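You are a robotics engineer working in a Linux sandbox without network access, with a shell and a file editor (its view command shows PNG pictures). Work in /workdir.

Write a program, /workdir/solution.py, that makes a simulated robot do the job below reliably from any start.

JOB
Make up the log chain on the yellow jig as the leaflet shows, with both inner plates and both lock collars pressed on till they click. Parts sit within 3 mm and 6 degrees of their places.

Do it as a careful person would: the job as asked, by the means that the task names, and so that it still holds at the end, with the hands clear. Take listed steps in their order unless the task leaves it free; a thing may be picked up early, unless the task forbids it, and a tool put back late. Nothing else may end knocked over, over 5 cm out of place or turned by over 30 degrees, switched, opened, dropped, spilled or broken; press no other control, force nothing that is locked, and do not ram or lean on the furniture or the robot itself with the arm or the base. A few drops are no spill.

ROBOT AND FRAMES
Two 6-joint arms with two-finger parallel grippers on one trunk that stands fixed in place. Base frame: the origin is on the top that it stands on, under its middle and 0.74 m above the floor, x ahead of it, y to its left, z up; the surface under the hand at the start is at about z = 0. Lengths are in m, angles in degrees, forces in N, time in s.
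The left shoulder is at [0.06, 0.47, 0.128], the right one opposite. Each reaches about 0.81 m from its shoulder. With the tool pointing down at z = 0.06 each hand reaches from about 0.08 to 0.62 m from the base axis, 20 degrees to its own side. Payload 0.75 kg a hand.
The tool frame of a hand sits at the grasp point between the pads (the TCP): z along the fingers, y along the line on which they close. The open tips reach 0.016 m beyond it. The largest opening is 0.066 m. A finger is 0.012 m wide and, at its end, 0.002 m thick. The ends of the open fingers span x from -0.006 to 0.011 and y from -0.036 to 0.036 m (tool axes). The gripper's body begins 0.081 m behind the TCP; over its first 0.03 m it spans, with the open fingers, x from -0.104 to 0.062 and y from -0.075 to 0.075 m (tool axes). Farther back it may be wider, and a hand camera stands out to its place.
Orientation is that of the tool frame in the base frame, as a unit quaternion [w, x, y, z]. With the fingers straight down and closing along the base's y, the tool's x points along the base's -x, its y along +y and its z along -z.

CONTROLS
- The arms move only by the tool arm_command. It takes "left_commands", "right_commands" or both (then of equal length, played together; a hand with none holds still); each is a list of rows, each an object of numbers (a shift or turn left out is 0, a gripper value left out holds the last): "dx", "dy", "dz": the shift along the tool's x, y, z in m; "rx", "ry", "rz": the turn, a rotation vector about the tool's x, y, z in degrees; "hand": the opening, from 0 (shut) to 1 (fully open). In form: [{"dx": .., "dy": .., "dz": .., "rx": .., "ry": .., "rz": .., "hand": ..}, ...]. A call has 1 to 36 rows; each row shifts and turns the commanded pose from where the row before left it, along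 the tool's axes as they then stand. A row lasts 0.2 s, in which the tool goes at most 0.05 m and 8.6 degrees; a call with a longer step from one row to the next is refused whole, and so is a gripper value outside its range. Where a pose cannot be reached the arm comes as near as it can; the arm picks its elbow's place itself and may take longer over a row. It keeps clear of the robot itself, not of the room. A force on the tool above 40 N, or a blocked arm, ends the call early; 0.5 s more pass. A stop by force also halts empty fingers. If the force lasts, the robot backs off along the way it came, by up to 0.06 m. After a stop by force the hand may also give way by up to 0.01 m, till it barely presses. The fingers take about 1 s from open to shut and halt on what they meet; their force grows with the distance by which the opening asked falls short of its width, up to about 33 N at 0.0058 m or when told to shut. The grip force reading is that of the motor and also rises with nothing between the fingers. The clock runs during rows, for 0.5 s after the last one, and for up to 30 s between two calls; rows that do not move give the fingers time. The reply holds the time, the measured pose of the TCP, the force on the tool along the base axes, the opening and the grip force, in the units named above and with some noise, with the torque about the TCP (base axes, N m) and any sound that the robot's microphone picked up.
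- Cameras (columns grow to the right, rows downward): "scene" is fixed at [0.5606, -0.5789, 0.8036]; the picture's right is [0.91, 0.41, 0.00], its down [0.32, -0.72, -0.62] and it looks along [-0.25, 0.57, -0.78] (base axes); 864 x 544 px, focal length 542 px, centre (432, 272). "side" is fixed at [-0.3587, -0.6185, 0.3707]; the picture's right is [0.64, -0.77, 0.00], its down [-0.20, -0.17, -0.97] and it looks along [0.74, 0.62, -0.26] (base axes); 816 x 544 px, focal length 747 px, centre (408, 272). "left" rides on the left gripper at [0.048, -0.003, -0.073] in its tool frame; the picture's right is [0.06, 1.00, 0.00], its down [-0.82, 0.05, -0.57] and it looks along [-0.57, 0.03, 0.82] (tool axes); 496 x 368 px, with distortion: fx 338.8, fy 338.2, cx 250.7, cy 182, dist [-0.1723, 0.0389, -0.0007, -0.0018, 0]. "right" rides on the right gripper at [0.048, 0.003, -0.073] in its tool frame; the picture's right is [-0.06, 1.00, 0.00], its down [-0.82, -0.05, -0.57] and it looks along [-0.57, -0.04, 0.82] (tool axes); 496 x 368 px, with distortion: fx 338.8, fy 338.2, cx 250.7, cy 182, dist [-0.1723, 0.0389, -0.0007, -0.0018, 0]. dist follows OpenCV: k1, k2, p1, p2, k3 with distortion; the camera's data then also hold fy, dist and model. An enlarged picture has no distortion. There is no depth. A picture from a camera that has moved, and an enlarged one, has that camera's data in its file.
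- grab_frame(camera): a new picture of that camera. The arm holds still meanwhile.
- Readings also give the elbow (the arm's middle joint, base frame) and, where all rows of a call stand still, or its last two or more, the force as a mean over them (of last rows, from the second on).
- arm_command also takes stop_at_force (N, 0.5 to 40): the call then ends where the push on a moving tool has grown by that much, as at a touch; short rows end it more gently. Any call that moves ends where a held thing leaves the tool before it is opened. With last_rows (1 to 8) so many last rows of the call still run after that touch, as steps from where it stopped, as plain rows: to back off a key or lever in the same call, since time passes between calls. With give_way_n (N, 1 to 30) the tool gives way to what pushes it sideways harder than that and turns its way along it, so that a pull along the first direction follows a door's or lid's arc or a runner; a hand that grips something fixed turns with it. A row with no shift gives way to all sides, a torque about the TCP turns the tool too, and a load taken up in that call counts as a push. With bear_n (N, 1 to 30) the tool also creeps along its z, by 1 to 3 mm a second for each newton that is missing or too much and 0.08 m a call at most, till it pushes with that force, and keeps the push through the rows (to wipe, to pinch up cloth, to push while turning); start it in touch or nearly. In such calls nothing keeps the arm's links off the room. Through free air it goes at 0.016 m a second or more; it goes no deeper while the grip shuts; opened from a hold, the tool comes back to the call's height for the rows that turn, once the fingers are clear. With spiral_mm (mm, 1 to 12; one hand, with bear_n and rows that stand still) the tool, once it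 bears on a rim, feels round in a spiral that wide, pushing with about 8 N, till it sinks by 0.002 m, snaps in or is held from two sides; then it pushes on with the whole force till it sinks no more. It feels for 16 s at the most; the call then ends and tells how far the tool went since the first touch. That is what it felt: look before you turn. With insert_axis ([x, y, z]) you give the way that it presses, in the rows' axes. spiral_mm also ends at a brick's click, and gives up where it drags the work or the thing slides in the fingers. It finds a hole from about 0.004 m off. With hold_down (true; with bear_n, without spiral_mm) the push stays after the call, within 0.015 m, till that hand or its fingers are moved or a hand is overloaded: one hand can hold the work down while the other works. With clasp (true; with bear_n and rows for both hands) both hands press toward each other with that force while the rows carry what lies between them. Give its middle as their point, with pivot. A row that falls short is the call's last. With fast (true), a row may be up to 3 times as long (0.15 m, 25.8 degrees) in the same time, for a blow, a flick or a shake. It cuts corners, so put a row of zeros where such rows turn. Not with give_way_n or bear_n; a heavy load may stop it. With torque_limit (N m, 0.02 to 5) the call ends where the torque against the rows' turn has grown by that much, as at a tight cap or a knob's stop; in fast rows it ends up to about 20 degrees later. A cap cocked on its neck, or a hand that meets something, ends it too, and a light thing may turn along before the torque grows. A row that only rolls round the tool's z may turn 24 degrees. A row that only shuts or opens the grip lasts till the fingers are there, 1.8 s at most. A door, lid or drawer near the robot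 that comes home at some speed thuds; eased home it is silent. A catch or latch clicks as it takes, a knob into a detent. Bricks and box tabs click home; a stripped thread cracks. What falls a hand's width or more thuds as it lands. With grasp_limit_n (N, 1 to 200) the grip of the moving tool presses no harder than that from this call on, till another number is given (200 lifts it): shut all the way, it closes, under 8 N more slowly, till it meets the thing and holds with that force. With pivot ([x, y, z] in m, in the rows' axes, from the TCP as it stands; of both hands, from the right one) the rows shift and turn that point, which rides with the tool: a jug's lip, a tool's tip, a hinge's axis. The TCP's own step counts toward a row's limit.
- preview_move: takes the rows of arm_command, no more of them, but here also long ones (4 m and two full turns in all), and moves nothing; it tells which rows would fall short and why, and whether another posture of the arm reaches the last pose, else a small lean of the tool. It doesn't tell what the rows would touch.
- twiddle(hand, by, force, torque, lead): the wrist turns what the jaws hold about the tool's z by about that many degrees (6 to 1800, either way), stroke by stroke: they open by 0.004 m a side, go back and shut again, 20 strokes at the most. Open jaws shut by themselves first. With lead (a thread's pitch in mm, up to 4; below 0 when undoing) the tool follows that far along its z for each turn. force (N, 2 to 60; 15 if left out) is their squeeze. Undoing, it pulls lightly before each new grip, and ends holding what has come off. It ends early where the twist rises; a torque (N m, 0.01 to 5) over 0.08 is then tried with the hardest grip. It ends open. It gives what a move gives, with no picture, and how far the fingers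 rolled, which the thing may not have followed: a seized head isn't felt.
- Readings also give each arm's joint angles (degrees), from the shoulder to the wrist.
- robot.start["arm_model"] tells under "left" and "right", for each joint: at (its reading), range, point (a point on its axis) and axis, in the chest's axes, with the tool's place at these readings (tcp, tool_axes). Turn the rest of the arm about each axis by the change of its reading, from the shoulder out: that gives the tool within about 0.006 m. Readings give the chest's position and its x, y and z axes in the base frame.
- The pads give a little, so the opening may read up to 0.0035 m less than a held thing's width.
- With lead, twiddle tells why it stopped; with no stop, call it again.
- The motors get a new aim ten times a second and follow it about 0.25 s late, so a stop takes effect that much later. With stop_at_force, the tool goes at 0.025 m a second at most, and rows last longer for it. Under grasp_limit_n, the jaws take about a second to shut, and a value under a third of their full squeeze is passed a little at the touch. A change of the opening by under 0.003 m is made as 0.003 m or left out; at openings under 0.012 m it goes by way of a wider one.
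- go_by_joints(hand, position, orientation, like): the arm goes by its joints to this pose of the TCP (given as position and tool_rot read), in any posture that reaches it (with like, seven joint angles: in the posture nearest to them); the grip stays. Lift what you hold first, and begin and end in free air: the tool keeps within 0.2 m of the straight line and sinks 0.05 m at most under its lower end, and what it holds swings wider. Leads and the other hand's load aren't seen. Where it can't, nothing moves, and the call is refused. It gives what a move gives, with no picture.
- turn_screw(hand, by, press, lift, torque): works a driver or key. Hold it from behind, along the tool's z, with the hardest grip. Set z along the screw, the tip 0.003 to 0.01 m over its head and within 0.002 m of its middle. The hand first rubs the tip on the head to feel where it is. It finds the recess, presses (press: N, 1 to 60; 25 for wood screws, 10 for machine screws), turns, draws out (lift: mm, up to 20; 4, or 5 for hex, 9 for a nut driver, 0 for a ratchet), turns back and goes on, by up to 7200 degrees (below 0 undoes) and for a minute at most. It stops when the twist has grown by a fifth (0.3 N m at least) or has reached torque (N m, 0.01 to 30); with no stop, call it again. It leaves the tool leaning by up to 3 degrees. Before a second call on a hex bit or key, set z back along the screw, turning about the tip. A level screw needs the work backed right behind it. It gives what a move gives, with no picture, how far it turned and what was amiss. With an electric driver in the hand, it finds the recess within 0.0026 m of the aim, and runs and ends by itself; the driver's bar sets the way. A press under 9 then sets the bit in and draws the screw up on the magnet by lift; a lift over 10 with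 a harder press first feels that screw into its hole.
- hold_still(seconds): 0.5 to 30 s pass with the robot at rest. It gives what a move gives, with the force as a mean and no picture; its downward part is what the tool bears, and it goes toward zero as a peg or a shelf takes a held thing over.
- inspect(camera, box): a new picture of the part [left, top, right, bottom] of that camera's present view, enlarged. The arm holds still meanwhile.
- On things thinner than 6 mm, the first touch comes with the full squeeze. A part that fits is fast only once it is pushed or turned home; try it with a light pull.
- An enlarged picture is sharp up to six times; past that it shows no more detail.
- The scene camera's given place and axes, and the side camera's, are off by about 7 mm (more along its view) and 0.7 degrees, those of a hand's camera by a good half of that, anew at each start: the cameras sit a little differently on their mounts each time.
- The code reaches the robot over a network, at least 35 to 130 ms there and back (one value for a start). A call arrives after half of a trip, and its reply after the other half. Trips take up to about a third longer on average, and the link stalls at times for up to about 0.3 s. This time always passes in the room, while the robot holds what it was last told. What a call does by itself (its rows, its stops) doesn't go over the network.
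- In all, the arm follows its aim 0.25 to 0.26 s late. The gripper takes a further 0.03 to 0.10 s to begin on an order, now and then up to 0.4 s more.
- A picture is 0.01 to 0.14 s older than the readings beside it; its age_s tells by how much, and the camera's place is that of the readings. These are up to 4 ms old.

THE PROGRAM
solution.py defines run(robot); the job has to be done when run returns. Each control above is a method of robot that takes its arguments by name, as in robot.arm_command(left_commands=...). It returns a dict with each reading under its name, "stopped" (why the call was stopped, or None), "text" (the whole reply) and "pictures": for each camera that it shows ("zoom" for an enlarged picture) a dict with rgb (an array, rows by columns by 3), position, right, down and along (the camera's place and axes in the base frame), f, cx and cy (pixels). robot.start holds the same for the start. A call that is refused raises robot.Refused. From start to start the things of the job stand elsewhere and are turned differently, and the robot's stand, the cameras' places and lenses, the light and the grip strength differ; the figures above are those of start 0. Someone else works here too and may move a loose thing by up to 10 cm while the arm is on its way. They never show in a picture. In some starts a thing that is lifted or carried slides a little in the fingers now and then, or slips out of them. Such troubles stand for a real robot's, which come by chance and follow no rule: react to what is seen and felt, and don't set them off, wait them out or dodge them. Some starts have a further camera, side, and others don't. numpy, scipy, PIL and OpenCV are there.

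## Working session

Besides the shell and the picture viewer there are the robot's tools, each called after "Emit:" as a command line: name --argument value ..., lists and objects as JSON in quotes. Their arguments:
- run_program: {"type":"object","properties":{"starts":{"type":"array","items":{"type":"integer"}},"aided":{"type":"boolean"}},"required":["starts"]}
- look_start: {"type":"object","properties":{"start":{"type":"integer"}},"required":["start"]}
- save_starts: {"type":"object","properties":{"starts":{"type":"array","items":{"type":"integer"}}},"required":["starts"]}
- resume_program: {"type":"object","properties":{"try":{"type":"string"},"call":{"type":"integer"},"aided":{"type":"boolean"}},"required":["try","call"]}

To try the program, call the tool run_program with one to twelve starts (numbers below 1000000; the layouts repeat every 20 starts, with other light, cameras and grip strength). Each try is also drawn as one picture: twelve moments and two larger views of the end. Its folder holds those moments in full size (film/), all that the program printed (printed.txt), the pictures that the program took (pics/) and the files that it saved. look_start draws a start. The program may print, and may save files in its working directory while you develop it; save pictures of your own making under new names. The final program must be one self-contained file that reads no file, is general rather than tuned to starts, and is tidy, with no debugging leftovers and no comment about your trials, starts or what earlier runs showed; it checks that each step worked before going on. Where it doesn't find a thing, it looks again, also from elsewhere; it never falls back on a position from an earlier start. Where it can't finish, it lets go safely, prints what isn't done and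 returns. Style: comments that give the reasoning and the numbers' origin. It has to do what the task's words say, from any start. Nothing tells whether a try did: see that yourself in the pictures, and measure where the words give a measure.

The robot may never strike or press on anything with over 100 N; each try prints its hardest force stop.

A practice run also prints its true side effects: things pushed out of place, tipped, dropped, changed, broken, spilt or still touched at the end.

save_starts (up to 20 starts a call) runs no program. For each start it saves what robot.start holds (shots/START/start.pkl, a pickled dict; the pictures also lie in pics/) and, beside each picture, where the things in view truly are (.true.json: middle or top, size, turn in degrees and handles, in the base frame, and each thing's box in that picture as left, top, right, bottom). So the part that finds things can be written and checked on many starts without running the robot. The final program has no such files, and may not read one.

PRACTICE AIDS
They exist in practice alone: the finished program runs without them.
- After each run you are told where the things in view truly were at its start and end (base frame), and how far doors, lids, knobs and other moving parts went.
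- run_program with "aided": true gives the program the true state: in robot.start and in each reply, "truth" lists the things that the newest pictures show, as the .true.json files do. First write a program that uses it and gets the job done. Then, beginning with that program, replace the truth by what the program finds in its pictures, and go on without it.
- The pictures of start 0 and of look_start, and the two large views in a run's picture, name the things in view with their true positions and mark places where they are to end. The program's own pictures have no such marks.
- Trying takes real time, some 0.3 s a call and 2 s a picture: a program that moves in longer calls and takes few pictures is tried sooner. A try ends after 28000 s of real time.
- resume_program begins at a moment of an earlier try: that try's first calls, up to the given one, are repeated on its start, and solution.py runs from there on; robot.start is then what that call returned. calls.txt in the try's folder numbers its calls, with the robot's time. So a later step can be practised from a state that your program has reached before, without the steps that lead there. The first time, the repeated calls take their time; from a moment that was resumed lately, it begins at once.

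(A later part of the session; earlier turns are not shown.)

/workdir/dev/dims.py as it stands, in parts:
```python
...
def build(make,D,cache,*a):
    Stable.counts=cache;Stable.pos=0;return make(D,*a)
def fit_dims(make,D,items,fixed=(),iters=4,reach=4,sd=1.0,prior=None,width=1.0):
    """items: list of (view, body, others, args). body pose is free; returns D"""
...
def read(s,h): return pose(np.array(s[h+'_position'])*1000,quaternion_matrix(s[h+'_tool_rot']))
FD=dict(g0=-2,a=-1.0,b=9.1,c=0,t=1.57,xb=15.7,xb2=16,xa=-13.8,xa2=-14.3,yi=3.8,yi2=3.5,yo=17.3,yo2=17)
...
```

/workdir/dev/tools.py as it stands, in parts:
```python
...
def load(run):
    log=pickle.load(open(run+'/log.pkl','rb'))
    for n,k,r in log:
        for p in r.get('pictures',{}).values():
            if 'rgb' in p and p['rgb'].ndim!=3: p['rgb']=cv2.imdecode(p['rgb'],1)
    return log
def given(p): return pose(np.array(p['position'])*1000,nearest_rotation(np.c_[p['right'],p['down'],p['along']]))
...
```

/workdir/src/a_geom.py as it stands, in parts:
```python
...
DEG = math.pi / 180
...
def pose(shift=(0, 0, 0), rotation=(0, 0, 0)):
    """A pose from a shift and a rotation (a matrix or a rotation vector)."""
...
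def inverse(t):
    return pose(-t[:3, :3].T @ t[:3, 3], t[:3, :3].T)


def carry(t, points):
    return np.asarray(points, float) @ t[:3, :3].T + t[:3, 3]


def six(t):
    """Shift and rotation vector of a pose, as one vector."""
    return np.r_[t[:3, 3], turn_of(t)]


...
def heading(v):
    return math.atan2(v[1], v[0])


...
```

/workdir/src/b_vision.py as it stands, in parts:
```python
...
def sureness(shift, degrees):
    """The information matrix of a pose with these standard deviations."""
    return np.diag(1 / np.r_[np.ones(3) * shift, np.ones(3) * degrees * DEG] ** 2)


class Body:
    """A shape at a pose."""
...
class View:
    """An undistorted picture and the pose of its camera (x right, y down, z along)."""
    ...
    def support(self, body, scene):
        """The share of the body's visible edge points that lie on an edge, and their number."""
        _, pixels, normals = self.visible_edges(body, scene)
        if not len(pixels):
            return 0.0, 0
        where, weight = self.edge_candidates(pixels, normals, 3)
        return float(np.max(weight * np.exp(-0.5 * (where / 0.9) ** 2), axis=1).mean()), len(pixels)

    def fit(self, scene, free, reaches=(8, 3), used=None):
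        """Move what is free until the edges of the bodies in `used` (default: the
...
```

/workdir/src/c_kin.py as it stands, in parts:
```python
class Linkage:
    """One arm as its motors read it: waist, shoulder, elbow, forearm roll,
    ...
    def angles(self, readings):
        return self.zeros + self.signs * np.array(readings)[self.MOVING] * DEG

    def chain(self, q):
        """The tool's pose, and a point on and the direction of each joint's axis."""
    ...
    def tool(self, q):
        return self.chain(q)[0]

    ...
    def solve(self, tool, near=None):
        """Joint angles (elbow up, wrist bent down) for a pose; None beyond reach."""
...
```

```bash
cd /workdir && cat > tmp/k1.py <<'EOF'
for f in ('src/a_geom.py','src/b_vision.py','src/c_kin.py','dev/tools.py','dev/dims.py'): exec(open(f).read())
D,out=pickle.load(open('tmp/jig1.pkl','rb'))
print(D)
for run in ('005_start8','005_start1','005_start7'):
    log=pickle.load(open('runs/'+run+'/log.pkl','rb'));st=log[0][2]
    for h in ('left','right'):
        K=Linkage(st,h);O=[o for o in out if o['run']==run and o['h']==h and o['su'][0]>.6 and o['su'][1]>250]
        if len(O)<8: print(run,h,len(O));continue
        Q=np.array([K.angles(o['q']) for o in O]);M=O[0]['M']
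        obs=[inverse(o['C0'])@o['T'] for o in O]  # jig in camera
        Ls=[np.linalg.cholesky(o['info']+1e-9*np.eye(6)).T for o in O]
        def feats(q):
            t,p,a=K.chain(q)
            # gravity torques of unit masses at elbow, wrist, tcp, camera
            P=[p[2],p[4],t[:3,3],carry(t,[50,0,-70])]
            g=np.array([[a[j]@np.cross(x-p[j],-Z)/1000 for j in range(6)] for x in P])
            g[0,2:]=0;g[1,3:]=0
            return g
        G=np.array([feats(q) for q in Q])
        def model(x,mode):
            J=pose(x[:3],x[3:6]/100)@np.array(J0);dq=x[6:12]*DEG;Mm=M@pose(x[12:15],x[15:18]*DEG);r=[]
            for q,g,ob,L,o in zip(Q,G,obs,Ls,O):
                d=dq.copy()
                if mode>=1:
                    d[1]+=(x[18]*g[0,1]+x[19]*g[1,1]+x[20]*g[2,1])*DEG;d[2]+=(x[21]*g[1,2]+x[22]*g[2,2])*DEG;d[3]+=x[23]*g[2,3]*DEG;d[4]+=x[24]*g[2,4]*DEG;d[5]+=x[25]*g[3,5]*DEG
                if mode>=2:
                    d+=x[26:32]*DEG*np.sign(K.angles(o['q'])-K.angles(o['qprev'] or o['q']))
                if mode>=3:
                    d+=x[32:38]*DEG*np.tanh(g[3]/.003)
                C=K.tool(q+d)@Mm
                r.append(six(inverse(ob)@inverse(C)@J))
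            return np.array(r)
        J0=O[0]['T']
        pri=np.r_[[1e3]*6,[3]*6,[2]*3,[.5]*3,[20]*8,[1]*6,[1]*6]
        for mode in (0,1,2,3):
            def res(x):
                r=model(x,mode);return np.r_[(r/np.r_[[1]*3,[.3*DEG]*3]).ravel(),x/pri]
            s=least_squares(res,np.zeros(38),loss='soft_l1',max_nfev=15)
            r=model(s.x,mode)
            print(run,h,len(O),'mode',mode,'rms',np.sqrt((r[:,:3]**2).mean(0)),np.sqrt((r[:,3:]**2).mean(0))/DEG)
            print('    off',s.x[6:12],'mount',s.x[12:18],'sag',s.x[18:26] if mode else '', 'dir',s.x[26:32] if mode>1 else '','gs',s.x[32:38] if mode>2 else '')
        J=pose(s.x[:3],s.x[3:6]/100)@J0;print('    jig',J[:3,3],J[:3,2]/DEG,heading(J[:3,0])/DEG)
EOF
time python3 tmp/k1.py
```

```text
{'h': np.float64(12.071895027828672), 'L': np.float64(134.3721745564283), 'W': np.float64(35.544423668465605), 'p0': np.float64(50.409211072481725), 'p1': np.float64(119.55366892396988), 'pw': np.float64(18.564285586987154), 'ph': np.float64(4.3212227894454465), 'rl': np.float64(41.64273017541065), 'r0': np.float64(17.25429615029599), 'r1': np.float64(21.515445008219313), 'rh': np.float64(3.7427625475312913), 'px': 99, 'pr': np.float64(5.335627755477642), 'pt': np.float64(28.59286279671627), 'pb': np.float64(-0.03634473010974957), 'sx': np.float64(124.9383917552519), 'sy': np.float64(26.97517081371506), 'sr': np.float64(3.447906610518281), 'sh': np.float64(1.0678894001023747)}
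005_start8 left 35 mode 0 rms [4.03 2.6  4.19] [0.49 0.77 0.13]
    off [ 0.01  0.17 -0.1   2.46  2.57 -0.56] mount [-0.4   0.68  0.18 -0.05 -0.12 -0.07] sag  dir  gs 
005_start8 left 35 mode 1 rms [3.61 2.2  3.72] [0.44 0.75 0.14]
    off [-0.02  0.58  3.3   2.51  2.33 -0.54] mount [-0.77  0.14  0.65 -0.14 -0.04  0.  ] sag [ 2.21 -6.23  4.07 -8.12 -2.42  1.56  1.7  12.71] dir  gs 
005_start8 left 35 mode 2 rms [3.54 2.12 3.64] [0.43 0.73 0.17]
    off [ 0.01  0.36  3.64  2.49  2.29 -0.59] mount [-0.78  0.04  0.7  -0.15 -0.04  0.  ] sag [ 1.46 -5.68  4.46 -9.37 -2.42  1.57  1.53 10.61] dir [ 0.   -0.    0.06 -0.01  0.01  0.1 ] gs 
005_start8 left 35 mode 3 rms [3.43 2.01 3.65] [0.43 0.73 0.16]
    off [ 0.    0.18  4.1   2.49  2.39 -0.53] mount [-0.57  0.08  0.72 -0.16 -0.03 -0.  ] sag [  0.16  -4.05   3.85 -12.6   -2.1    1.97   0.37  14.92] dir [ 0.   -0.    0.06 -0.    0.01  0.09] gs [-0.    0.02  0.28 -0.04  0.06 -0.07]
    jig [351.59  30.28  -0.49] [ 0.48  0.39 57.29] -89.239337098629
005_start8 right 36 mode 0 rms [3.37 2.7  2.71] [0.52 0.71 0.61]
    off [-4.12  1.15  1.76  4.83 -1.82 -2.13] mount [-2.79  0.11  1.8  -0.14 -0.06  0.29] sag  dir  gs 
005_start8 right 36 mode 1 rms [3.09 2.41 2.12] [0.5  0.48 0.55]
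    off [-4.55 -0.31  2.43  4.97 -1.87 -1.47] mount [-1.96  0.61  1.29  0.08 -0.15  0.23] sag [ 1.47  1.41  0.52  0.72  0.67  3.86 -0.05  0.09] dir  gs 
005_start8 right 36 mode 2 rms [1.38 0.65 0.86] [0.27 0.17 0.09]
    off [ 0.08  0.22  1.68  5.47 -1.11  1.11] mount [ 0.34 -0.69  1.19 -0.26  0.07  0.07] sag [ 0.51 -0.21 -0.25 -1.19 -0.63  1.36  0.23  7.11] dir [ 0.02  0.03  0.   -0.    0.    0.01] gs 
005_start8 right 36 mode 3 rms [1.4  0.64 0.88] [0.26 0.17 0.09]
    off [-0.05  0.15  1.58  5.47 -1.1   1.11] mount [ 0.3  -0.08  0.38 -0.27  0.06  0.06] sag [ 0.6  -0.42 -0.14 -0.82 -1.01  1.16 -0.16  0.05] dir [ 0.01  0.03  0.01 -0.01  0.    0.  ] gs [ 0.    0.02  0.16 -0.04  0.01  0.08]
    jig [339.02  35.93  -8.16] [ 0.99  0.26 57.29] -88.86997023229534
005_start1 left 19 mode 0 rms [0.42 0.5  1.1 ] [0.41 0.21 0.09]
    off [-0.04  0.53  0.23 -2.82 -0.4   0.57] mount [ 0.48  0.32  0.91 -0.02 -0.13 -0.1 ] sag  dir  gs 
005_start1 left 19 mode 1 rms [0.36 0.48 0.83] [0.38 0.25 0.09]
    off [ 0.05  1.5   1.42 -2.83 -0.36  0.55] mount [ 0.46  0.27  0.83 -0.03 -0.15 -0.11] sag [ 2.8   0.74 -4.15 -7.48  3.67  0.51 -2.12  2.65] dir  gs 
005_start1 left 19 mode 2 rms [0.4  0.46 0.78] [0.38 0.25 0.08]
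    off [ 0.01  1.38  1.54 -2.85 -0.44  0.57] mount [ 0.44  0.32  0.9  -0.02 -0.16 -0.11] sag [ 2.71  0.14 -3.03 -5.64  1.95  0.53 -1.28  3.14] dir [-0.01 -0.03  0.01 -0.03 -0.03  0.04] gs 
005_start1 left 19 mode 3 rms [0.41 0.44 0.75] [0.37 0.25 0.08]
    off [ 0.01  1.38  1.15 -2.88 -0.46  0.6 ] mount [ 0.63  0.36  0.73 -0.   -0.13 -0.1 ] sag [ 2.88  0.23 -3.63 -5.48  2.5  -0.23 -3.51  4.3 ] dir [-0.   -0.04  0.01 -0.02 -0.02  0.04] gs [-0.    0.14  0.12  0.01  0.11 -0.01]
    jig [347.75  69.27  -6.38] [ 0.6  -0.16 57.29] -91.0723335312001
005_start1 right 36 mode 0 rms [1.03 0.64 1.34] [0.24 0.4  0.16]
    off [ 0.04 -1.37  0.6  -0.01  2.4  -0.27] mount [ 0.45 -0.9   2.18 -0.24  0.11  0.04] sag  dir  gs 
005_start1 right 36 mode 1 rms [0.81 0.67 1.34] [0.24 0.41 0.16]
    off [-1.17 -1.96  0.78  0.    2.69 -0.23] mount [ 0.53 -0.91  2.34 -0.23  0.11  0.04] sag [-2.09  1.22  0.97 -3.55  2.35  0.99 -3.84  6.41] dir  gs 
005_start1 right 36 mode 2 rms [0.78 0.67 1.28] [0.23 0.41 0.15]
    off [-1.62 -2.1   0.52  0.01  2.74 -0.27] mount [ 0.52 -0.7   2.13 -0.23  0.11  0.03] sag [-2.5   2.49  0.25 -3.54  3.    0.76 -4.43  5.14] dir [-0.01 -0.04 -0.02 -0.01 -0.01 -0.05] gs 
005_start1 right 36 mode 3 rms [0.77 0.68 1.28] [0.23 0.4  0.15]
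    off [-0.   -2.1   0.52  0.01  2.71 -0.26] mount [ 0.52 -0.78  2.21 -0.22  0.11  0.03] sag [-3.04  2.94  0.39 -3.47  2.82  0.69 -4.39  4.2 ] dir [-0.01 -0.04 -0.03 -0.01 -0.01 -0.05] gs [-0.   -0.19  0.06  0.01  0.02  0.01]
    jig [346.75  75.51   5.61] [-0.36 -0.33 57.29] -90.16171298062118
005_start7 left 34 mode 0 rms [2.02 0.5  1.87] [1.25 0.31 0.07]
    off [-0.02 -0.4  -0.37  2.17 -0.22 -1.67] mount [-0.03  0.03  0.66 -0.27 -0.05 -0.08] sag  dir  gs 
005_start7 left 34 mode 1 rms [2.05 0.49 1.87] [1.25 0.29 0.07]
    off [ 0.01 -0.36 -0.66  2.17 -0.15 -1.66] mount [ 0.01  0.49 -0.04 -0.29 -0.06 -0.09] sag [-0.08  0.46 -0.55 -0.08  0.77 -0.88 -1.44 -1.8 ] dir  gs 
005_start7 left 34 mode 2 rms [2.   0.5  1.85] [1.25 0.29 0.07]
    off [ 0.02 -0.42 -0.53  2.16 -0.13 -1.63] mount [ 0.03  0.52 -0.09 -0.29 -0.06 -0.09] sag [-0.14 -0.06 -0.01  0.19  0.06 -0.73 -0.87 -0.72] dir [0.01 0.04 0.04 0.02 0.01 0.03] gs 
005_start7 left 34 mode 3 rms [2.01 0.5  1.85] [1.26 0.29 0.07]
    off [ 0.02 -0.33 -0.57  2.16 -0.13 -1.61] mount [ 0.03  0.54 -0.1  -0.3  -0.06 -0.09] sag [-0.04  0.01 -0.24  0.05  0.43 -1.09 -0.77  0.52] dir [0.01 0.04 0.04 0.02 0.01 0.03] gs [ 0.   -0.04 -0.06  0.01 -0.03 -0.02]
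    jig [263.32  29.39   5.61] [-0.36  0.32 57.29] -89.37609906109854
005_start7 right 33 mode 0 rms [4.39 2.04 4.04] [0.84 1.   0.25]
    off [ 2.15 -0.85  0.27 -5.68  1.08 -0.17] mount [ 0.91 -0.61  1.24 -0.16 -0.05 -0.1 ] sag  dir  gs 
005_start7 right 33 mode 1 rms [4.2  1.86 3.5 ] [0.81 0.97 0.24]
    off [ 0.01  0.29  3.64 -5.64  1.06 -0.08] mount [ 1.1  -0.75  1.7  -0.09 -0.04 -0.1 ] sag [  5.51  -4.27  -0.19 -12.24   1.97   2.2   -1.43   3.9 ] dir  gs 
005_start7 right 33 mode 2 rms [4.21 1.85 3.5 ] [0.8  0.97 0.23]
    off [ 2.33  0.09  3.44 -5.7   1.21  0.  ] mount [ 1.23  0.45 -0.08 -0.07 -0.05 -0.11] sag [  5.89  -4.92   0.41 -11.69   2.23   1.33  -3.15   3.43] dir [ 0.05 -0.01 -0.    0.04  0.02 -0.02] gs 
005_start7 right 33 mode 3 rms [4.15 1.87 3.53] [0.81 0.97 0.23]
    off [ 0.1   0.12  3.29 -5.7   1.21 -0.05] mount [ 1.11 -1.21  2.61 -0.17 -0.04 -0.09] sag [  5.    -3.25  -0.84 -13.58   2.99   2.59  -1.32 -11.53] dir [ 0.05 -0.01 -0.    0.03 -0.01 -0.04] gs [-0.    0.02  0.26 -0.05 -0.04  0.13]
    jig [264.62  13.64   3.09] [ 0.04 -0.27 57.3 ] -91.99542835747957
real	0m42.939s
user	0m42.867s
sys	0m0.080s
```

```bash
cd /workdir && cat > tmp/k2.py <<'EOF'
for f in ('src/a_geom.py','src/b_vision.py','src/c_kin.py','dev/tools.py','dev/dims.py'): exec(open(f).read())
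D,out=pickle.load(open('tmp/jig1.pkl','rb'));D.update(pt=30.5,pb=2,pr=5.5)
FS=build(fingers_d,FD,[],66);S=build(jig_d,D,[])
def adj(T):  # twist (v,w) in T's frame -> parent frame, at the parent's origin
    R=T[:3,:3];p=T[:3,3];P=np.cross(np.eye(3),p);return np.block([[R,P@R],[np.zeros((3,3)),R]])
def fitk(K,O,F,pri,W=None):
    """F[i]: 6 x n joint features"""
    M=O[0]['M'];J=O[len(O)//2]['T'].copy();x=np.zeros(len(pri));m=np.zeros(6);w=np.ones(len(O))
    for it in range(25):
        A=[];b=[]
        for o,f in zip(O,F):
            q=K.angles(o['q'])+f@x;t,p,a=K.chain(q);C=t@M@pose(m[:3],m[3:]);ob=inverse(o['C0'])@o['T']
            r=six(inverse(J)@C@ob)
            Jq=adj(inverse(J))@np.vstack([np.cross(p,a).T,a.T])
            A.append(np.c_[-np.eye(6),adj(inverse(J)@C),Jq@f]);b.append(r)
        A=np.array(A);b=np.array(b);sd=np.r_[[1]*3,[.3*DEG]*3]
        e=np.linalg.norm(b/sd,axis=1)
        if it>3: w=1/(1+(e/3)**2)
        Aw=(A/sd[:,None]*np.sqrt(w)[:,None,None]).reshape(-1,A.shape[2]);bw=(b/sd*np.sqrt(w)[:,None]).ravel()
        P=np.r_[np.zeros(6),1/np.r_[[2]*3,[.5*DEG]*3]**2,1/pri**2]
        H=Aw.T@Aw+np.diag(P);st=-np.linalg.solve(H,Aw.T@bw+P*np.r_[np.zeros(6),m,x])
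        J=J@pose(st[:3],st[3:6]);m+=st[6:12];x+=st[12:]
    return J,m,x,b,np.sqrt(np.diag(np.linalg.inv(H)))
if __name__=='__main__':
  items=[]
  for run in ('005_start8','005_start1','005_start7'):
    log=load('runs/'+run);st=log[0][2]
    for h in ('left','right'):
        K=Linkage(st,h);A=[o for o in out if o['run']==run and o['h']==h];O=[o for o in A if o['su'][0]>.6 and o['su'][1]>250]
        J,m,x,b,sd=fitk(K,O,[np.eye(6)]*len(O),np.ones(6)*3*DEG)
        for o in A:
            C=K.tool(K.angles(o['q'])+x)@o['M']@pose(m[:3],m[3:])
            v=View(log[o['i']][2]['pictures']['zoom'],o['C0'].copy());v.blinds=[Body(FS,v.pose@inverse(o['M']))]
            bd=Body(S,o['C0']@inverse(C)@J);v.fit([bd],{bd:sureness(2,.5)},(8,4));o['info']=v.fit([bd],{bd:sureness(20,5)},(4,3));o['T']=bd.pose;o['su']=v.support(bd,[bd])
            if o['su'][0]>.7 and o['su'][1]>400: items.append((v,bd,[],()));o['vb']=v,bd
  D=fit_dims(jig_d,D,items[::2],fixed=('px',),iters=8,reach=3,width=.8,sd=.5)
  S=build(jig_d,D,[])
  for o in out:
    if 'vb' in o:
        v,bd=o.pop('vb');bd.shape=S;o['info']=v.fit([bd],{bd:sureness(20,5)},(4,3));o['T']=bd.pose;o['su']=v.support(bd,[bd]);o['ok']=1
  pickle.dump((D,out),open('tmp/jig2.pkl','wb'))
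  print(np.array([o['su'][0] for o in out]))
EOF
time python3 tmp/k2.py
```

```text
h=12.03(0.03) L=134.36(0.02) W=35.54(0.01) p0=50.39(0.02) p1=119.49(0.02) pw=18.54(0.01) ph=4.29(0.02) rl=41.54(0.04) r0=17.28(0.01) r1=21.46(0.01) rh=3.68(0.02) pr=5.35(0.01) pt=30.56(0.03) pb=1.96(0.01) sx=124.95(0.02) sy=26.95(0.02) sr=3.47(0.01) sh=1.04(0.02) last step 0.014
[0.8  0.83 0.89 0.89 0.85 0.84 0.8  0.8  0.86 0.88 0.81 0.87 0.81 0.81 0.78 0.88 0.87 0.78 0.85 0.82 0.78 0.58 0.9  0.85 0.88 0.87 0.86 0.86 0.86 0.88 0.52 0.21 0.85 0.83 0.82 0.83 0.91 0.85 0.81
 0.85 0.84 0.82 0.81 0.86 0.84 0.9  0.84 0.86 0.88 0.85 0.86 0.84 0.89 0.85 0.9  0.81 0.84 0.84 0.82 0.87 0.79 0.82 0.84 0.85 0.88 0.82 0.81 0.9  0.88 0.85 0.84 0.88 0.79 0.87 0.86 0.88 0.86 0.83
 0.88 0.85 0.86 0.82 0.87 0.86 0.85 0.84 0.84 0.7  0.74 0.75 0.73 0.83 0.83 0.85 0.86 0.   0.79 0.82 0.75 0.   0.83 0.84 0.   0.98 0.   0.   0.   0.   0.82 0.85 0.89 0.83 0.85 0.88 0.8  0.86 0.82
 0.9  0.81 0.87 0.82 0.79 0.82 0.84 0.82 0.82 0.79 0.87 0.85 0.82 0.81 0.89 0.84 0.84 0.84 0.88 0.8  0.9  0.82 0.87 0.82 0.83 0.82 0.83 0.79 0.85 0.86 0.77 0.81 0.87 0.85 0.85 0.77 0.85 0.77 0.8
 0.79 0.78 0.77 0.81 0.82 0.87 0.83 0.77 0.87 0.71 0.79 0.74 0.84 0.78 0.87 0.87 0.77 0.82 0.83 0.85 0.84 0.89 0.85 0.89 0.84 0.77 0.83 0.84 0.79 0.86 0.87 0.79 0.78 0.82 0.8  0.81 0.8  0.79 0.78
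 0.81 0.77 0.76 0.79 0.76 0.78 0.81 0.83 0.81 0.77 0.8  0.81 0.85 0.85 0.24 0.64 0.85 0.52 0.81 0.85 0.85]
real	1m24.211s
user	1m19.186s
sys	0m5.042s
```

```bash
cd /workdir && cat > tmp/k3.py <<'EOF'
src=open('tmp/k2.py').read().split("if __name__")[0];exec(src)
exec(open('dev/plot.py').read())
D,out=pickle.load(open('tmp/jig2.pkl','rb'))
def grav(K,q):
    t,p,a=K.chain(q);P=[p[2],p[4],t[:3,3],carry(t,[50,0,-70])]
    g=np.array([[a[j]@np.cross(x-p[j],-Z)/1000 for j in range(6)] for x in P]);g[0,2:]=0;g[1,3:]=0;return g
E=np.eye(6);pan=[]
for run in ('005_start8','005_start1','005_start7'):
    log=pickle.load(open('runs/'+run+'/log.pkl','rb'));st=log[0][2]
    for h in ('left','right'):
        K=Linkage(st,h);O=[o for o in out if o['run']==run and o['h']==h and o.get('ok')]
        Q=np.array([K.angles(o['q']) for o in O]);G=[grav(K,q) for q in Q];Qm=Q.mean(0)
        sg=[np.sign(K.angles(o['q'])-K.angles(o['qprev'] or o['q'])) for o in O]
        models={'off':(lambda i:E,[3]*6),
         'off+dir':(lambda i:np.c_[E,np.diag(sg[i])],[3]*6+[1]*6),
         'off+gain':(lambda i:np.c_[E,np.diag(Q[i]-Qm)],[3]*6+[2]*6),
         'off+sag':(lambda i:np.c_[E,np.diag(G[i][2])[:,1:5]],[3]*6+[10]*4),
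         'off+gsign':(lambda i:np.c_[E,np.diag(np.tanh(G[i][3]/.004))[:,3:]],[3]*6+[1]*3),
         'all':(lambda i:np.c_[E,np.diag(Q[i]-Qm),np.diag(G[i][2])[:,1:5],np.diag(sg[i])],[3]*6+[2]*6+[10]*4+[1]*6)}
        print(run,h,len(O))
        for name,(f,pri) in models.items():
            J,m,x,b,sd=fitk(K,O,[f(i) for i in range(len(O))],np.array(pri)*DEG)
            print('  %-9s'%name,np.sqrt((b[:,:3]**2).mean(0)),np.sqrt((b[:,3:]**2).mean(0))/DEG,'|',x/DEG, ('mount',m[:3],m[3:]/DEG,'J',J[:3,3],J[:2,2]/DEG) if name=='off' else '')
EOF
time python3 tmp/k3.py
```

```text
005_start8 left 28
  off       [1.24 0.79 1.35] [0.27 0.24 0.16] | [-0.    0.04  0.02  2.41  2.55 -0.64] ('mount', array([-0.54,  0.11,  0.27]), array([-0.09, -0.12, -0.07]), 'J', array([350.58,  30.43,   1.48]), array([0.49, 0.58]))
  off+dir   [1.19 0.74 1.29] [0.27 0.24 0.17] | [-0.    0.09 -0.04  2.38  2.58 -0.69  0.05 -0.01  0.03  0.01  0.01  0.1 ] 
  off+gain  [1.17 0.77 1.37] [0.28 0.23 0.13] | [-0.    0.07  0.07  2.41  2.44 -0.65 -0.03  0.07  0.17  0.03  0.37 -0.01] 
  off+sag   [1.27 0.79 1.32] [0.26 0.23 0.17] | [-0.    0.04 -0.19  2.42  2.63 -0.65  0.57  0.97  2.15 -0.91] 
  off+gsign [1.21 0.72 1.34] [0.28 0.23 0.13] | [-0.   -0.08  0.13  2.39  2.5  -0.65 -0.02 -0.06  0.07] 
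  all       [1.   0.66 1.06] [0.27 0.23 0.12] | [ 0.    1.65 -2.48  2.54  2.62 -0.74 -0.    1.06  0.03  0.77  0.86 -0.05 -3.09  7.71  6.01  0.29  0.03 -0.01  0.05  0.01  0.02  0.11] 
005_start8 right 35
  off       [1.44 0.67 0.84] [0.31 0.16 0.11] | [-0.    0.03  0.95  5.42 -1.09  1.15] ('mount', array([ 0.26, -0.73,  1.08]), array([-0.28,  0.08,  0.08]), 'J', array([339.89,  36.96,  -7.5 ]), array([0.87, 0.21]))
  off+dir   [1.45 0.65 0.8 ] [0.29 0.17 0.11] | [-0.   -0.02  1.02  5.43 -1.09  1.11  0.    0.03 -0.   -0.02  0.01 -0.03] 
  off+gain  [1.28 0.68 0.87] [0.3  0.15 0.09] | [ 0.   -0.08  1.13  5.36 -0.73  1.13  0.28  0.09 -0.22 -0.39 -0.2  -0.01] 
  off+sag   [1.39 0.71 0.91] [0.29 0.15 0.11] | [-0.    0.04  1.66  5.48 -1.15  1.13 -0.03 -1.5   0.7   0.05] 
  off+gsign [1.43 0.64 0.87] [0.3  0.17 0.09] | [ 0.   -0.02  1.03  5.44 -1.12  1.18 -0.   -0.03  0.07] 
  all       [1.33 0.6  0.87] [0.26 0.15 0.1 ] | [-0.   -0.27  1.7   5.39 -0.47  1.01  0.41 -0.16 -0.27 -0.64 -0.63  0.   -0.03 -2.14 -3.6  -2.38 -0.01  0.05  0.02 -0.02  0.01  0.  ] 
005_start1 left 16
  off       [0.39 0.54 1.1 ] [0.33 0.25 0.12] | [ 0.    0.26  0.39 -2.88 -0.39  0.45] ('mount', array([0.26, 0.67, 0.34]), array([-0.  , -0.14, -0.1 ]), 'J', array([347.42,  69.58,  -4.38]), array([ 0.67, -0.05]))
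  off+dir   [0.42 0.53 1.07] [0.32 0.26 0.11] | [ 0.    0.44  0.35 -2.92 -0.44  0.47 -0.02  0.    0.03 -0.02 -0.    0.03] 
  off+gain  [0.39 0.58 1.02] [0.31 0.25 0.13] | [-0.    0.04  0.98 -2.91 -0.42  0.39  0.11  0.41  0.02 -0.42 -0.04  0.05] 
  off+sag   [0.41 0.54 0.9 ] [0.32 0.26 0.13] | [-0.    0.27  1.71 -2.81 -0.56  0.38 -0.08 -3.03  0.95  2.24] 
  off+gsign [0.39 0.55 1.08] [0.33 0.24 0.12] | [ 0.    0.27  0.34 -2.9  -0.38  0.46  0.    0.05 -0.02] 
  all       [0.42 0.49 0.81] [0.3  0.26 0.13] | [ 0.    0.83  1.17 -2.89 -0.45  0.44  0.14  0.47 -0.19 -0.22 -0.25  0.06 -1.65 -0.78  0.44 -0.19  0.   -0.01  0.03 -0.02 -0.02  0.02] 
005_start1 right 35
  off       [0.99 0.63 1.02] [0.27 0.15 0.11] | [-0.   -1.2   0.54 -0.03  2.44 -0.27] ('mount', array([ 0.43, -0.62,  1.91]), array([-0.23,  0.1 ,  0.04]), 'J', array([347.13,  75.22,   5.79]), array([-0.4 , -0.26]))
  off+dir   [0.95 0.62 0.98] [0.26 0.15 0.11] | [-0.   -1.1   0.43 -0.03  2.46 -0.31 -0.01 -0.05 -0.02 -0.02  0.01 -0.03] 
  off+gain  [0.73 0.61 1.01] [0.27 0.15 0.09] | [-0.   -1.08  0.59 -0.05  2.74 -0.4   0.19 -0.13 -0.29 -0.35 -0.15 -0.04] 
  off+sag   [0.8  0.67 1.02] [0.26 0.15 0.12] | [ 0.   -1.08 -0.12 -0.01  2.66 -0.31  0.16  1.85  1.51 -2.63] 
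  off+gsign [0.95 0.64 1.01] [0.26 0.15 0.1 ] | [-0.   -1.11  0.51 -0.01  2.42 -0.28  0.04  0.03  0.04] 
  all       [0.65 0.58 0.84] [0.26 0.15 0.1 ] | [ 0.   -0.23 -1.31 -0.07  3.1  -0.4   0.19  0.51 -0.48 -0.76 -0.28 -0.04 -2.48  4.86 -3.   -4.88 -0.02 -0.05  0.01 -0.01  0.01 -0.03] 
005_start7 left 33
  off       [0.45 0.44 0.61] [0.34 0.19 0.08] | [ 0.   -0.38 -0.36  2.16 -0.2  -1.72] ('mount', array([-0.07, -0.03,  0.74]), array([-0.27, -0.06, -0.1 ]), 'J', array([263.02,  29.76,   3.08]), array([-0.35,  0.18]))
  off+dir   [0.39 0.46 0.59] [0.33 0.19 0.08] | [-0.   -0.47 -0.37  2.14 -0.14 -1.68  0.01  0.06  0.06  0.03  0.03  0.03] 
  off+gain  [0.43 0.43 0.6 ] [0.34 0.19 0.07] | [-0.   -0.51 -0.27  2.18 -0.16 -1.71  0.24  0.09  0.05  0.13  0.08  0.03] 
  off+sag   [0.47 0.43 0.62] [0.33 0.18 0.08] | [-0.   -0.28 -0.45  2.16 -0.16 -1.71 -0.15  0.26 -0.2  -1.51] 
  off+gsign [0.39 0.45 0.63] [0.33 0.18 0.08] | [-0.   -0.34 -0.31  2.15 -0.19 -1.7  -0.   -0.07 -0.02] 
  all       [0.39 0.43 0.57] [0.32 0.18 0.08] | [-0.   -0.13 -0.69  2.14 -0.08 -1.66  0.24  0.21 -0.03  0.26  0.02  0.03 -0.89  1.34  0.66 -1.68 -0.    0.05  0.04  0.03  0.02  0.02] 
005_start7 right 26
  off       [0.94 0.72 0.87] [0.76 0.29 0.14] | [ 0.   -1.01  0.63 -5.67  0.9  -0.24] ('mount', array([ 0.64, -0.84,  0.98]), array([-0.3 ,  0.03, -0.03]), 'J', array([265.11,  13.66,   5.56]), array([ 0.04, -0.5 ]))
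  off+dir   [0.91 0.72 0.81] [0.74 0.29 0.13] | [-0.   -0.96  0.71 -5.72  0.85 -0.24  0.01 -0.02 -0.04 -0.01  0.03 -0.09] 
  off+gain  [0.63 0.6  0.89] [0.75 0.3  0.12] | [-0.   -0.73  0.97 -5.79  0.96 -0.35  0.1  -0.12 -0.37 -0.56 -0.22 -0.06] 
  off+sag   [0.81 0.72 0.92] [0.75 0.29 0.14] | [ 0.   -1.06  1.08 -5.59  0.9  -0.24  0.48 -0.71  2.02  0.05] 
  off+gsign [0.83 0.71 0.88] [0.74 0.28 0.13] | [-0.   -1.2   0.68 -5.63  0.96 -0.19 -0.04 -0.08  0.12] 
  all       [0.62 0.57 0.8 ] [0.74 0.3  0.13] | [-0.   -0.63  0.53 -5.68  0.99 -0.38  0.06 -0.1  -0.45  0.11 -0.35 -0.04 -0.26  1.31  3.29 -2.38 -0.02 -0.04 -0.01 -0.01  0.04 -0.07] 
real	0m6.182s
user	0m6.325s
sys	0m0.051s
```

```bash
cd /workdir && cat > tmp/k4.py <<'EOF'
src=open('tmp/k2.py').read().split("def fitk")[0];exec(src)
exec(open('dev/plot.py').read())
D,out=pickle.load(open('tmp/jig2.pkl','rb'))
def grav(K,q):
    t,p,a=K.chain(q);P=[p[2],p[4],t[:3,3],carry(t,[50,0,-70])]
    g=np.array([[a[j]@np.cross(x-p[j],-Z)/1000 for j in range(6)] for x in P]);g[0,2:]=0;g[1,3:]=0;return g
def fk(K,q,e):
    T=pose(K.shoulder)
    for i,length in enumerate((0,K.lengths[0],K.lengths[1],0,0,K.lengths[2])):
        T=T@pose(e[i,:3],e[i,3:])@pose(rotation=K.AXES[i]*q[i])@pose(Z*length)
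    return T
def fit(K,O,Q,joint,pj,geo,extra=0):
    M=O[0]['M'];J0=O[len(O)//2]['T'];obs=[inverse(o['C0'])@o['T'] for o in O]
    Ls=[np.linalg.cholesky(np.linalg.inv(np.linalg.inv(o['info'])*4+np.diag(np.r_[[.15]*3,[.03*DEG]*3])**2)).T for o in O]
    n=len(pj);pri=np.r_[[1e3]*3,[10]*3,[2]*3,[.5]*3,pj,[g[2] for g in geo]]
    def model(x):
        J=J0@pose(x[:3],x[3:6]*DEG);Mm=M@pose(x[6:9],x[9:12]*DEG);e=np.zeros((6,6))
        for g,v in zip(geo,x[12+n:]): e[g[0],g[1]]=v*(DEG if g[1]>2 else 1)
        return np.array([six(inverse(ob)@inverse(fk(K,q+joint(i)@x[12:12+n]*DEG,e)@Mm)@J) for i,(q,ob) in enumerate(zip(Q,obs))]),J
    def res(x): return np.r_[np.concatenate([L@r for L,r in zip(Ls,model(x)[0])]),x/pri]
    s=least_squares(res,np.zeros(len(pri)),loss='soft_l1',f_scale=3,max_nfev=12,x_scale='jac')
    r,J=model(s.x);return s.x,r,J,s.cost,np.sqrt(np.diag(np.linalg.inv(s.jac.T@s.jac)))
E=np.eye(6);pan=[]
for run in ('005_start8','005_start1','005_start7'):
    log=pickle.load(open('runs/'+run+'/log.pkl','rb'));st=log[0][2]
    for h in ('left','right'):
        K=Linkage(st,h);O=[o for o in out if o['run']==run and o['h']==h and o.get('ok')]
        Q=np.array([K.solve(o['C0']@inverse(o['M']),K.angles(o['q'])) for o in O]);G=[grav(K,q) for q in Q];Qm=Q.mean(0)
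        sg=[np.sign(K.angles(o['q'])-K.angles(o['qprev'] or o['q'])) for o in O]
        geo=[(1,0,2),(1,1,2),(2,2,2),(3,2,2),(3,0,2),(1,3,1),(2,3,1),(2,5,1),(3,3,1),(4,3,1),(5,3,1),(4,0,1),(5,0,1),(5,1,1)]
        models={'off':(lambda i:E,[3]*6,[]),
         'off+dir':(lambda i:np.c_[E,np.diag(sg[i])],[3]*6+[1]*6,[]),
         'off+gain':(lambda i:np.c_[E,np.diag(Q[i]-Qm)],[3]*6+[2]*6,[]),
         'off+sag':(lambda i:np.c_[E,np.diag(G[i][2])[:,1:5]],[3]*6+[10]*4,[]),
         'off+gsign':(lambda i:np.c_[E,np.diag(np.tanh(G[i][3]/.004))[:,3:]],[3]*6+[1]*3,[]),
         'geo':(lambda i:E,[3]*6,geo)}
        print(run,h,len(O),'q diff',np.abs(Q-np.array([K.angles(o['q']) for o in O])).max(0)/DEG)
        for name,(f,pri,g) in models.items():
            x,b,J,c,sd=fit(K,O,Q,f,pri,g)
            print('  %-9s %5.0f'%(name,c),np.sqrt((b[:,:3]**2).mean(0)),np.sqrt((b[:,3:]**2).mean(0))/DEG,'|',x[12:] if name=='off' else x[18:])
            if name=='off': print('      mount',x[6:12],'J',J[:3,3],J[:2,2]/DEG,'sd',sd)
EOF
time python3 tmp/k4.py
```

```text
005_start8 left 28 q diff [0.12 1.2  2.35 0.23 1.13 0.58]
  off         672 [1.71 0.98 1.44] [0.5  0.27 0.25] | [-0.45 -1.09  0.38  2.07  1.95 -0.48]
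      mount [-1.35 -1.6   6.39  0.12  0.07 -0.31] J [348.66  21.07   4.46] [0.33 1.72] sd [14.22 22.7   1.81  0.19  0.17  2.87  0.55  0.46  0.49  0.07  0.28  0.4   2.88  0.21  0.07  0.04  0.06  0.5 ]
  off+dir     685 [1.86 0.95 1.45] [0.52 0.25 0.28] | [-0.04 -0.07 -0.   -0.01 -0.02  0.14]
  off+gain    297 [1.18 0.78 1.37] [0.31 0.33 0.16] | [-0.21  0.02  0.31  0.57  0.58 -0.01]
  off+sag     531 [2.   1.54 1.96] [0.43 0.33 0.16] | [ -2.34  -0.92 -13.78   1.5 ]
  off+gsign   638 [1.88 0.98 1.2 ] [0.43 0.32 0.22] | [-0.01  0.05  0.13]
  geo        1655 [2.43 3.   4.37] [0.72 0.29 0.78] | [ -2.52   0.57   3.69  -1.01 -10.     0.99   0.27  -0.19   0.28  -0.1   -0.18   3.51   2.34   1.2 ]
005_start8 right 35 q diff [0.44 0.36 0.54 0.45 0.15 0.54]
  off        1164 [2.65 1.37 1.35] [0.43 0.53 0.26] | [-1.97  0.87  0.01  5.34 -0.59  0.26]
      mount [ 0.   -2.74  1.12 -0.35 -0.21  0.4 ] J [356.09  29.43  -9.59] [0.65 0.07] sd [15.72 25.49  2.7   0.14  0.11  2.97  0.53  0.42  0.44  0.05  0.29  0.41  2.97  0.1   0.08  0.03  0.06  0.51]
  off+dir    2285 [2.81 2.24 3.03] [0.58 0.29 0.3 ] | [ 0.15  0.06 -0.02  0.17 -0.22 -0.21]
  off+gain   5086 [5.08 6.09 6.19] [1.04 0.54 0.51] | [ 0.74  0.09 -1.09  2.73 -2.21 -0.16]
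  off+sag    5504 [6.19 6.47 6.57] [1.07 0.55 0.49] | [  2.48  -0.66 -17.3    5.86]
  off+gsign  3186 [5.31 4.52 3.27] [0.8  0.44 0.35] | [-1.15  0.21  0.02]
  geo        2768 [3.83 3.25 2.52] [0.66 0.33 0.65] | [ 1.73 -0.99 -1.71  1.55 -4.    2.96  0.88 -0.75  1.88  0.3  -0.56  3.17 -1.24  2.54]
005_start1 left 16 q diff [0.06 0.52 0.84 0.1  0.41 0.15]
  off         546 [2.35 1.94 3.19] [0.68 0.52 0.19] | [ 0.5   0.23 -0.06 -1.3  -0.12 -0.12]
      mount [-1.29 -0.22 -1.91 -0.05  0.28  0.34] J [363.54  77.82   0.14] [-1.24 -0.7 ] sd [15.35 19.65  3.21  0.27  0.3   2.88  0.63  0.67  0.51  0.1   0.29  0.42  2.88  0.38  0.13  0.13  0.12  0.51]
  off+dir     523 [2.17 1.89 3.3 ] [0.63 0.58 0.27] | [-0.1   0.   -0.08 -0.1   0.09 -0.29]
  off+gain     81 [0.7  0.65 1.03] [0.49 0.44 0.12] | [-0.17  0.12  0.06  0.14  0.1  -0.05]
  off+sag     149 [0.88 0.56 1.59] [0.4  0.26 0.12] | [ 0.08 -0.13 -1.68  0.01]
  off+gsign    37 [0.53 0.5  1.02] [0.39 0.31 0.11] | [ 0.01 -0.   -0.03]
  geo         192 [1.08 0.83 1.03] [0.48 0.33 0.29] | [-0.36  1.46 -0.87 -1.2   1.01 -1.71 -0.48  0.26 -1.09  0.46  0.12  1.46 -0.99  0.66]
005_start1 right 35 q diff [0.26 0.61 1.07 0.35 0.39 0.42]
  off         569 [1.18 1.31 0.78] [0.34 0.19 0.1 ] | [-0.99 -0.54  0.47 -0.14  2.38 -0.39]
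      mount [-0.12 -1.99  4.83  0.12  0.32  0.03] J [357.45  71.08  -4.08] [-0.09  0.19] sd [14.29 27.72  1.13  0.09  0.1   2.9   0.41  0.55  0.47  0.05  0.28  0.4   2.9   0.1   0.06  0.02  0.04  0.49]
  off+dir     917 [2.07 2.16 2.17] [0.51 0.27 0.16] | [-0.13 -0.12  0.06 -0.06  0.08 -0.06]
  off+gain    766 [2.7  2.18 2.31] [0.6  0.39 0.3 ] | [-1.39 -0.74  0.    1.26  0.19 -0.04]
  off+sag     187 [1.65 0.8  1.48] [0.45 0.25 0.14] | [-0.84 -0.17 -0.3  -0.43]
  off+gsign   298 [1.39 0.99 1.31] [0.43 0.26 0.14] | [0.17 0.13 0.02]
  geo         882 [4.12 2.02 3.83] [0.74 0.39 0.4 ] | [-2.33 -6.64  4.94  0.16 -4.74  0.57  0.31 -0.39  0.13 -0.02  0.27  4.38  4.56 -1.53]Traceback (most recent call last):
  File "/workdir/tmp/k4.py", line 28, in <module>
    Q=np.array([K.solve(o['C0']@inverse(o['M']),K.angles(o['q'])) for o in O]);G=[grav(K,q) for q in Q];Qm=Q.mean(0)
ValueError: setting an array element with a sequence. The requested array has an inhomogeneous shape after 1 dimensions. The detected shape was (33,) + inhomogeneous part.

real	0m36.455s
user	0m36.562s
sys	0m0.056s
```

```bash
cd /workdir && cat > tmp/k5.py <<'EOF'
src=open('tmp/k2.py').read().split("def fitk")[0];exec(src)
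for run in ('005_start8','005_start1','005_start7'):
    log=pickle.load(open('runs/'+run+'/log.pkl','rb'));st=log[0][2]
    for h in ('left','right'):
        K=Linkage(st,h);a=[];b=[]
        for i,(n,k,r) in enumerate(log):
            if n=='inspect' and k['camera']==h:
                s=log[i-1][2];T=read(s,h);a.append(six(inverse(K.tool(K.angles(s[h+'_joint angles'])))@T));b.append(inverse(T)@given(r['pictures']['zoom']))
        M0=inverse(read(st,h))@given(st['pictures'][h])
        b=np.array([six(x@inverse(M0)) for x in b]);a=np.array(a);sc=np.r_[1,1,1,[1/DEG]*3]
        print(run,h,K.lengths,K.shoulder,'\n fk-read',a.mean(0)*sc,a.std(0)*sc,'\n cam',b.mean(0)*sc,b.std(0)*sc)
p=log[-2][2]['pictures']['zoom'];print({k:v for k,v in p.items() if k!='rgb'});print(log[-3][2]['text']);print(log[-2][2]['text'])
EOF
time python3 tmp/k5.py
```

```text
005_start8 left [305.85 300.03 199.76] [ 60.1 470.  128. ] 
 fk-read [ 0.   -0.1  -0.02  0.03 -0.04 -0.02] [0.24 0.24 0.28 0.08 0.06 0.06] 
 cam [-0.31  0.05 -0.04  0.06 -0.09 -0.01] [0.4  0.3  0.4  0.07 0.08 0.06]
005_start8 right [305.89 300.01 199.74] [  60.1 -470.   128. ] 
 fk-read [-0.1   0.03  0.04 -0.01 -0.05  0.01] [0.22 0.23 0.27 0.06 0.07 0.05] 
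 cam [-0.06  0.74 -0.28  0.05 -0.08  0.  ] [0.2  0.48 0.15 0.06 0.06 0.05]
005_start1 left [305.9  300.03 199.75] [ 60.2 470.1 128.1] 
 fk-read [-0.19 -0.07 -0.    0.02 -0.04 -0.  ] [0.4  0.29 0.27 0.06 0.06 0.07] 
 cam [0.43 0.33 0.26 0.13 0.   0.05] [0.34 0.32 0.24 0.06 0.06 0.05]
005_start1 right [305.89 299.95 199.75] [  60.2 -469.9  128.1] 
 fk-read [-0.07  0.13 -0.11 -0.01 -0.04  0.01] [0.3  0.26 0.27 0.08 0.07 0.05] 
 cam [ 0.25 -0.63  0.55  0.09 -0.11  0.11] [0.61 0.36 0.2  0.08 0.05 0.04]
005_start7 left [305.89 299.98 199.75] [ 60.  470.2 128.1] 
 fk-read [-0.15  0.01  0.25 -0.01 -0.07 -0.01] [0.26 0.34 0.29 0.06 0.09 0.07] 
 cam [-0.41  0.21 -0.02 -0.05 -0.04  0.07] [0.34 0.31 0.21 0.07 0.08 0.05]
005_start7 right [305.86 299.96 199.74] [  60.  -469.8  128.1] 
 fk-read [-0.03 -0.    0.07 -0.02 -0.04  0.01] [0.23 0.36 0.28 0.07 0.06 0.07] 
 cam [ 0.26  0.59 -0.29 -0.1  -0.08  0.05] [0.24 0.61 0.54 0.1  0.11 0.05]
{'position': array([ 0.15, -0.1 ,  0.37]), 'right': array([-0.42,  0.85,  0.31]), 'down': array([0.69, 0.07, 0.72]), 'along': array([ 0.59,  0.52, -0.62]), 'f': 645.5, 'cx': 131.1, 'cy': 380.2, 'age_s': 0.034}
clock: 235.9
left_position: [0.3976, 0.11, 0.1858]
left_tool_rot: [-0.119, 0.326, 0.935, 0.075]
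left_force: [-0.1, 0.4, 0.4]
left_mean force: [-0.38, 0.75, 0.81]
left_wrist_torque: [0.0, 0.01, 0.0]
left_gripper_width: 0.0659
left_grasp_force: 0.1
left_joint angles: [47.3, 49.1, 0.0, 21.8, -1.3, 125.3, 8.2]
left_elbow: [0.2399, 0.2751, 0.2801]
right_position: [0.1952, -0.057, 0.312]
right_tool_rot: [0.09, -0.231, 0.952, 0.178]
right_force: [-0.9, -5.4, -3.8]
right_mean force: [-1.31, -4.83, -3.48]
right_wrist_torque: [-0.11, 0.01, 0.05]
right_gripper_width: 0.0659
right_grasp_force: 0.2
right_joint angles: [70.8, 1.0, 0.0, 75.7, 2.4, 80.4, 43.5]
right_elbow: [0.081, -0.4089, 0.427]
right joints allow a turn about the tool's z of: [130.0, -220.0]
chest position: [0.0, 0.0002, 0.1281]
chest axes: [[1.0, 0.0, 0.0], [0.0, 1.0, 0.0], [0.0, 0.0, 1.0]]
1.91 times; it has an f, cx and cy of its own
real	0m0.414s
user	0m0.554s
sys	0m0.064s
```

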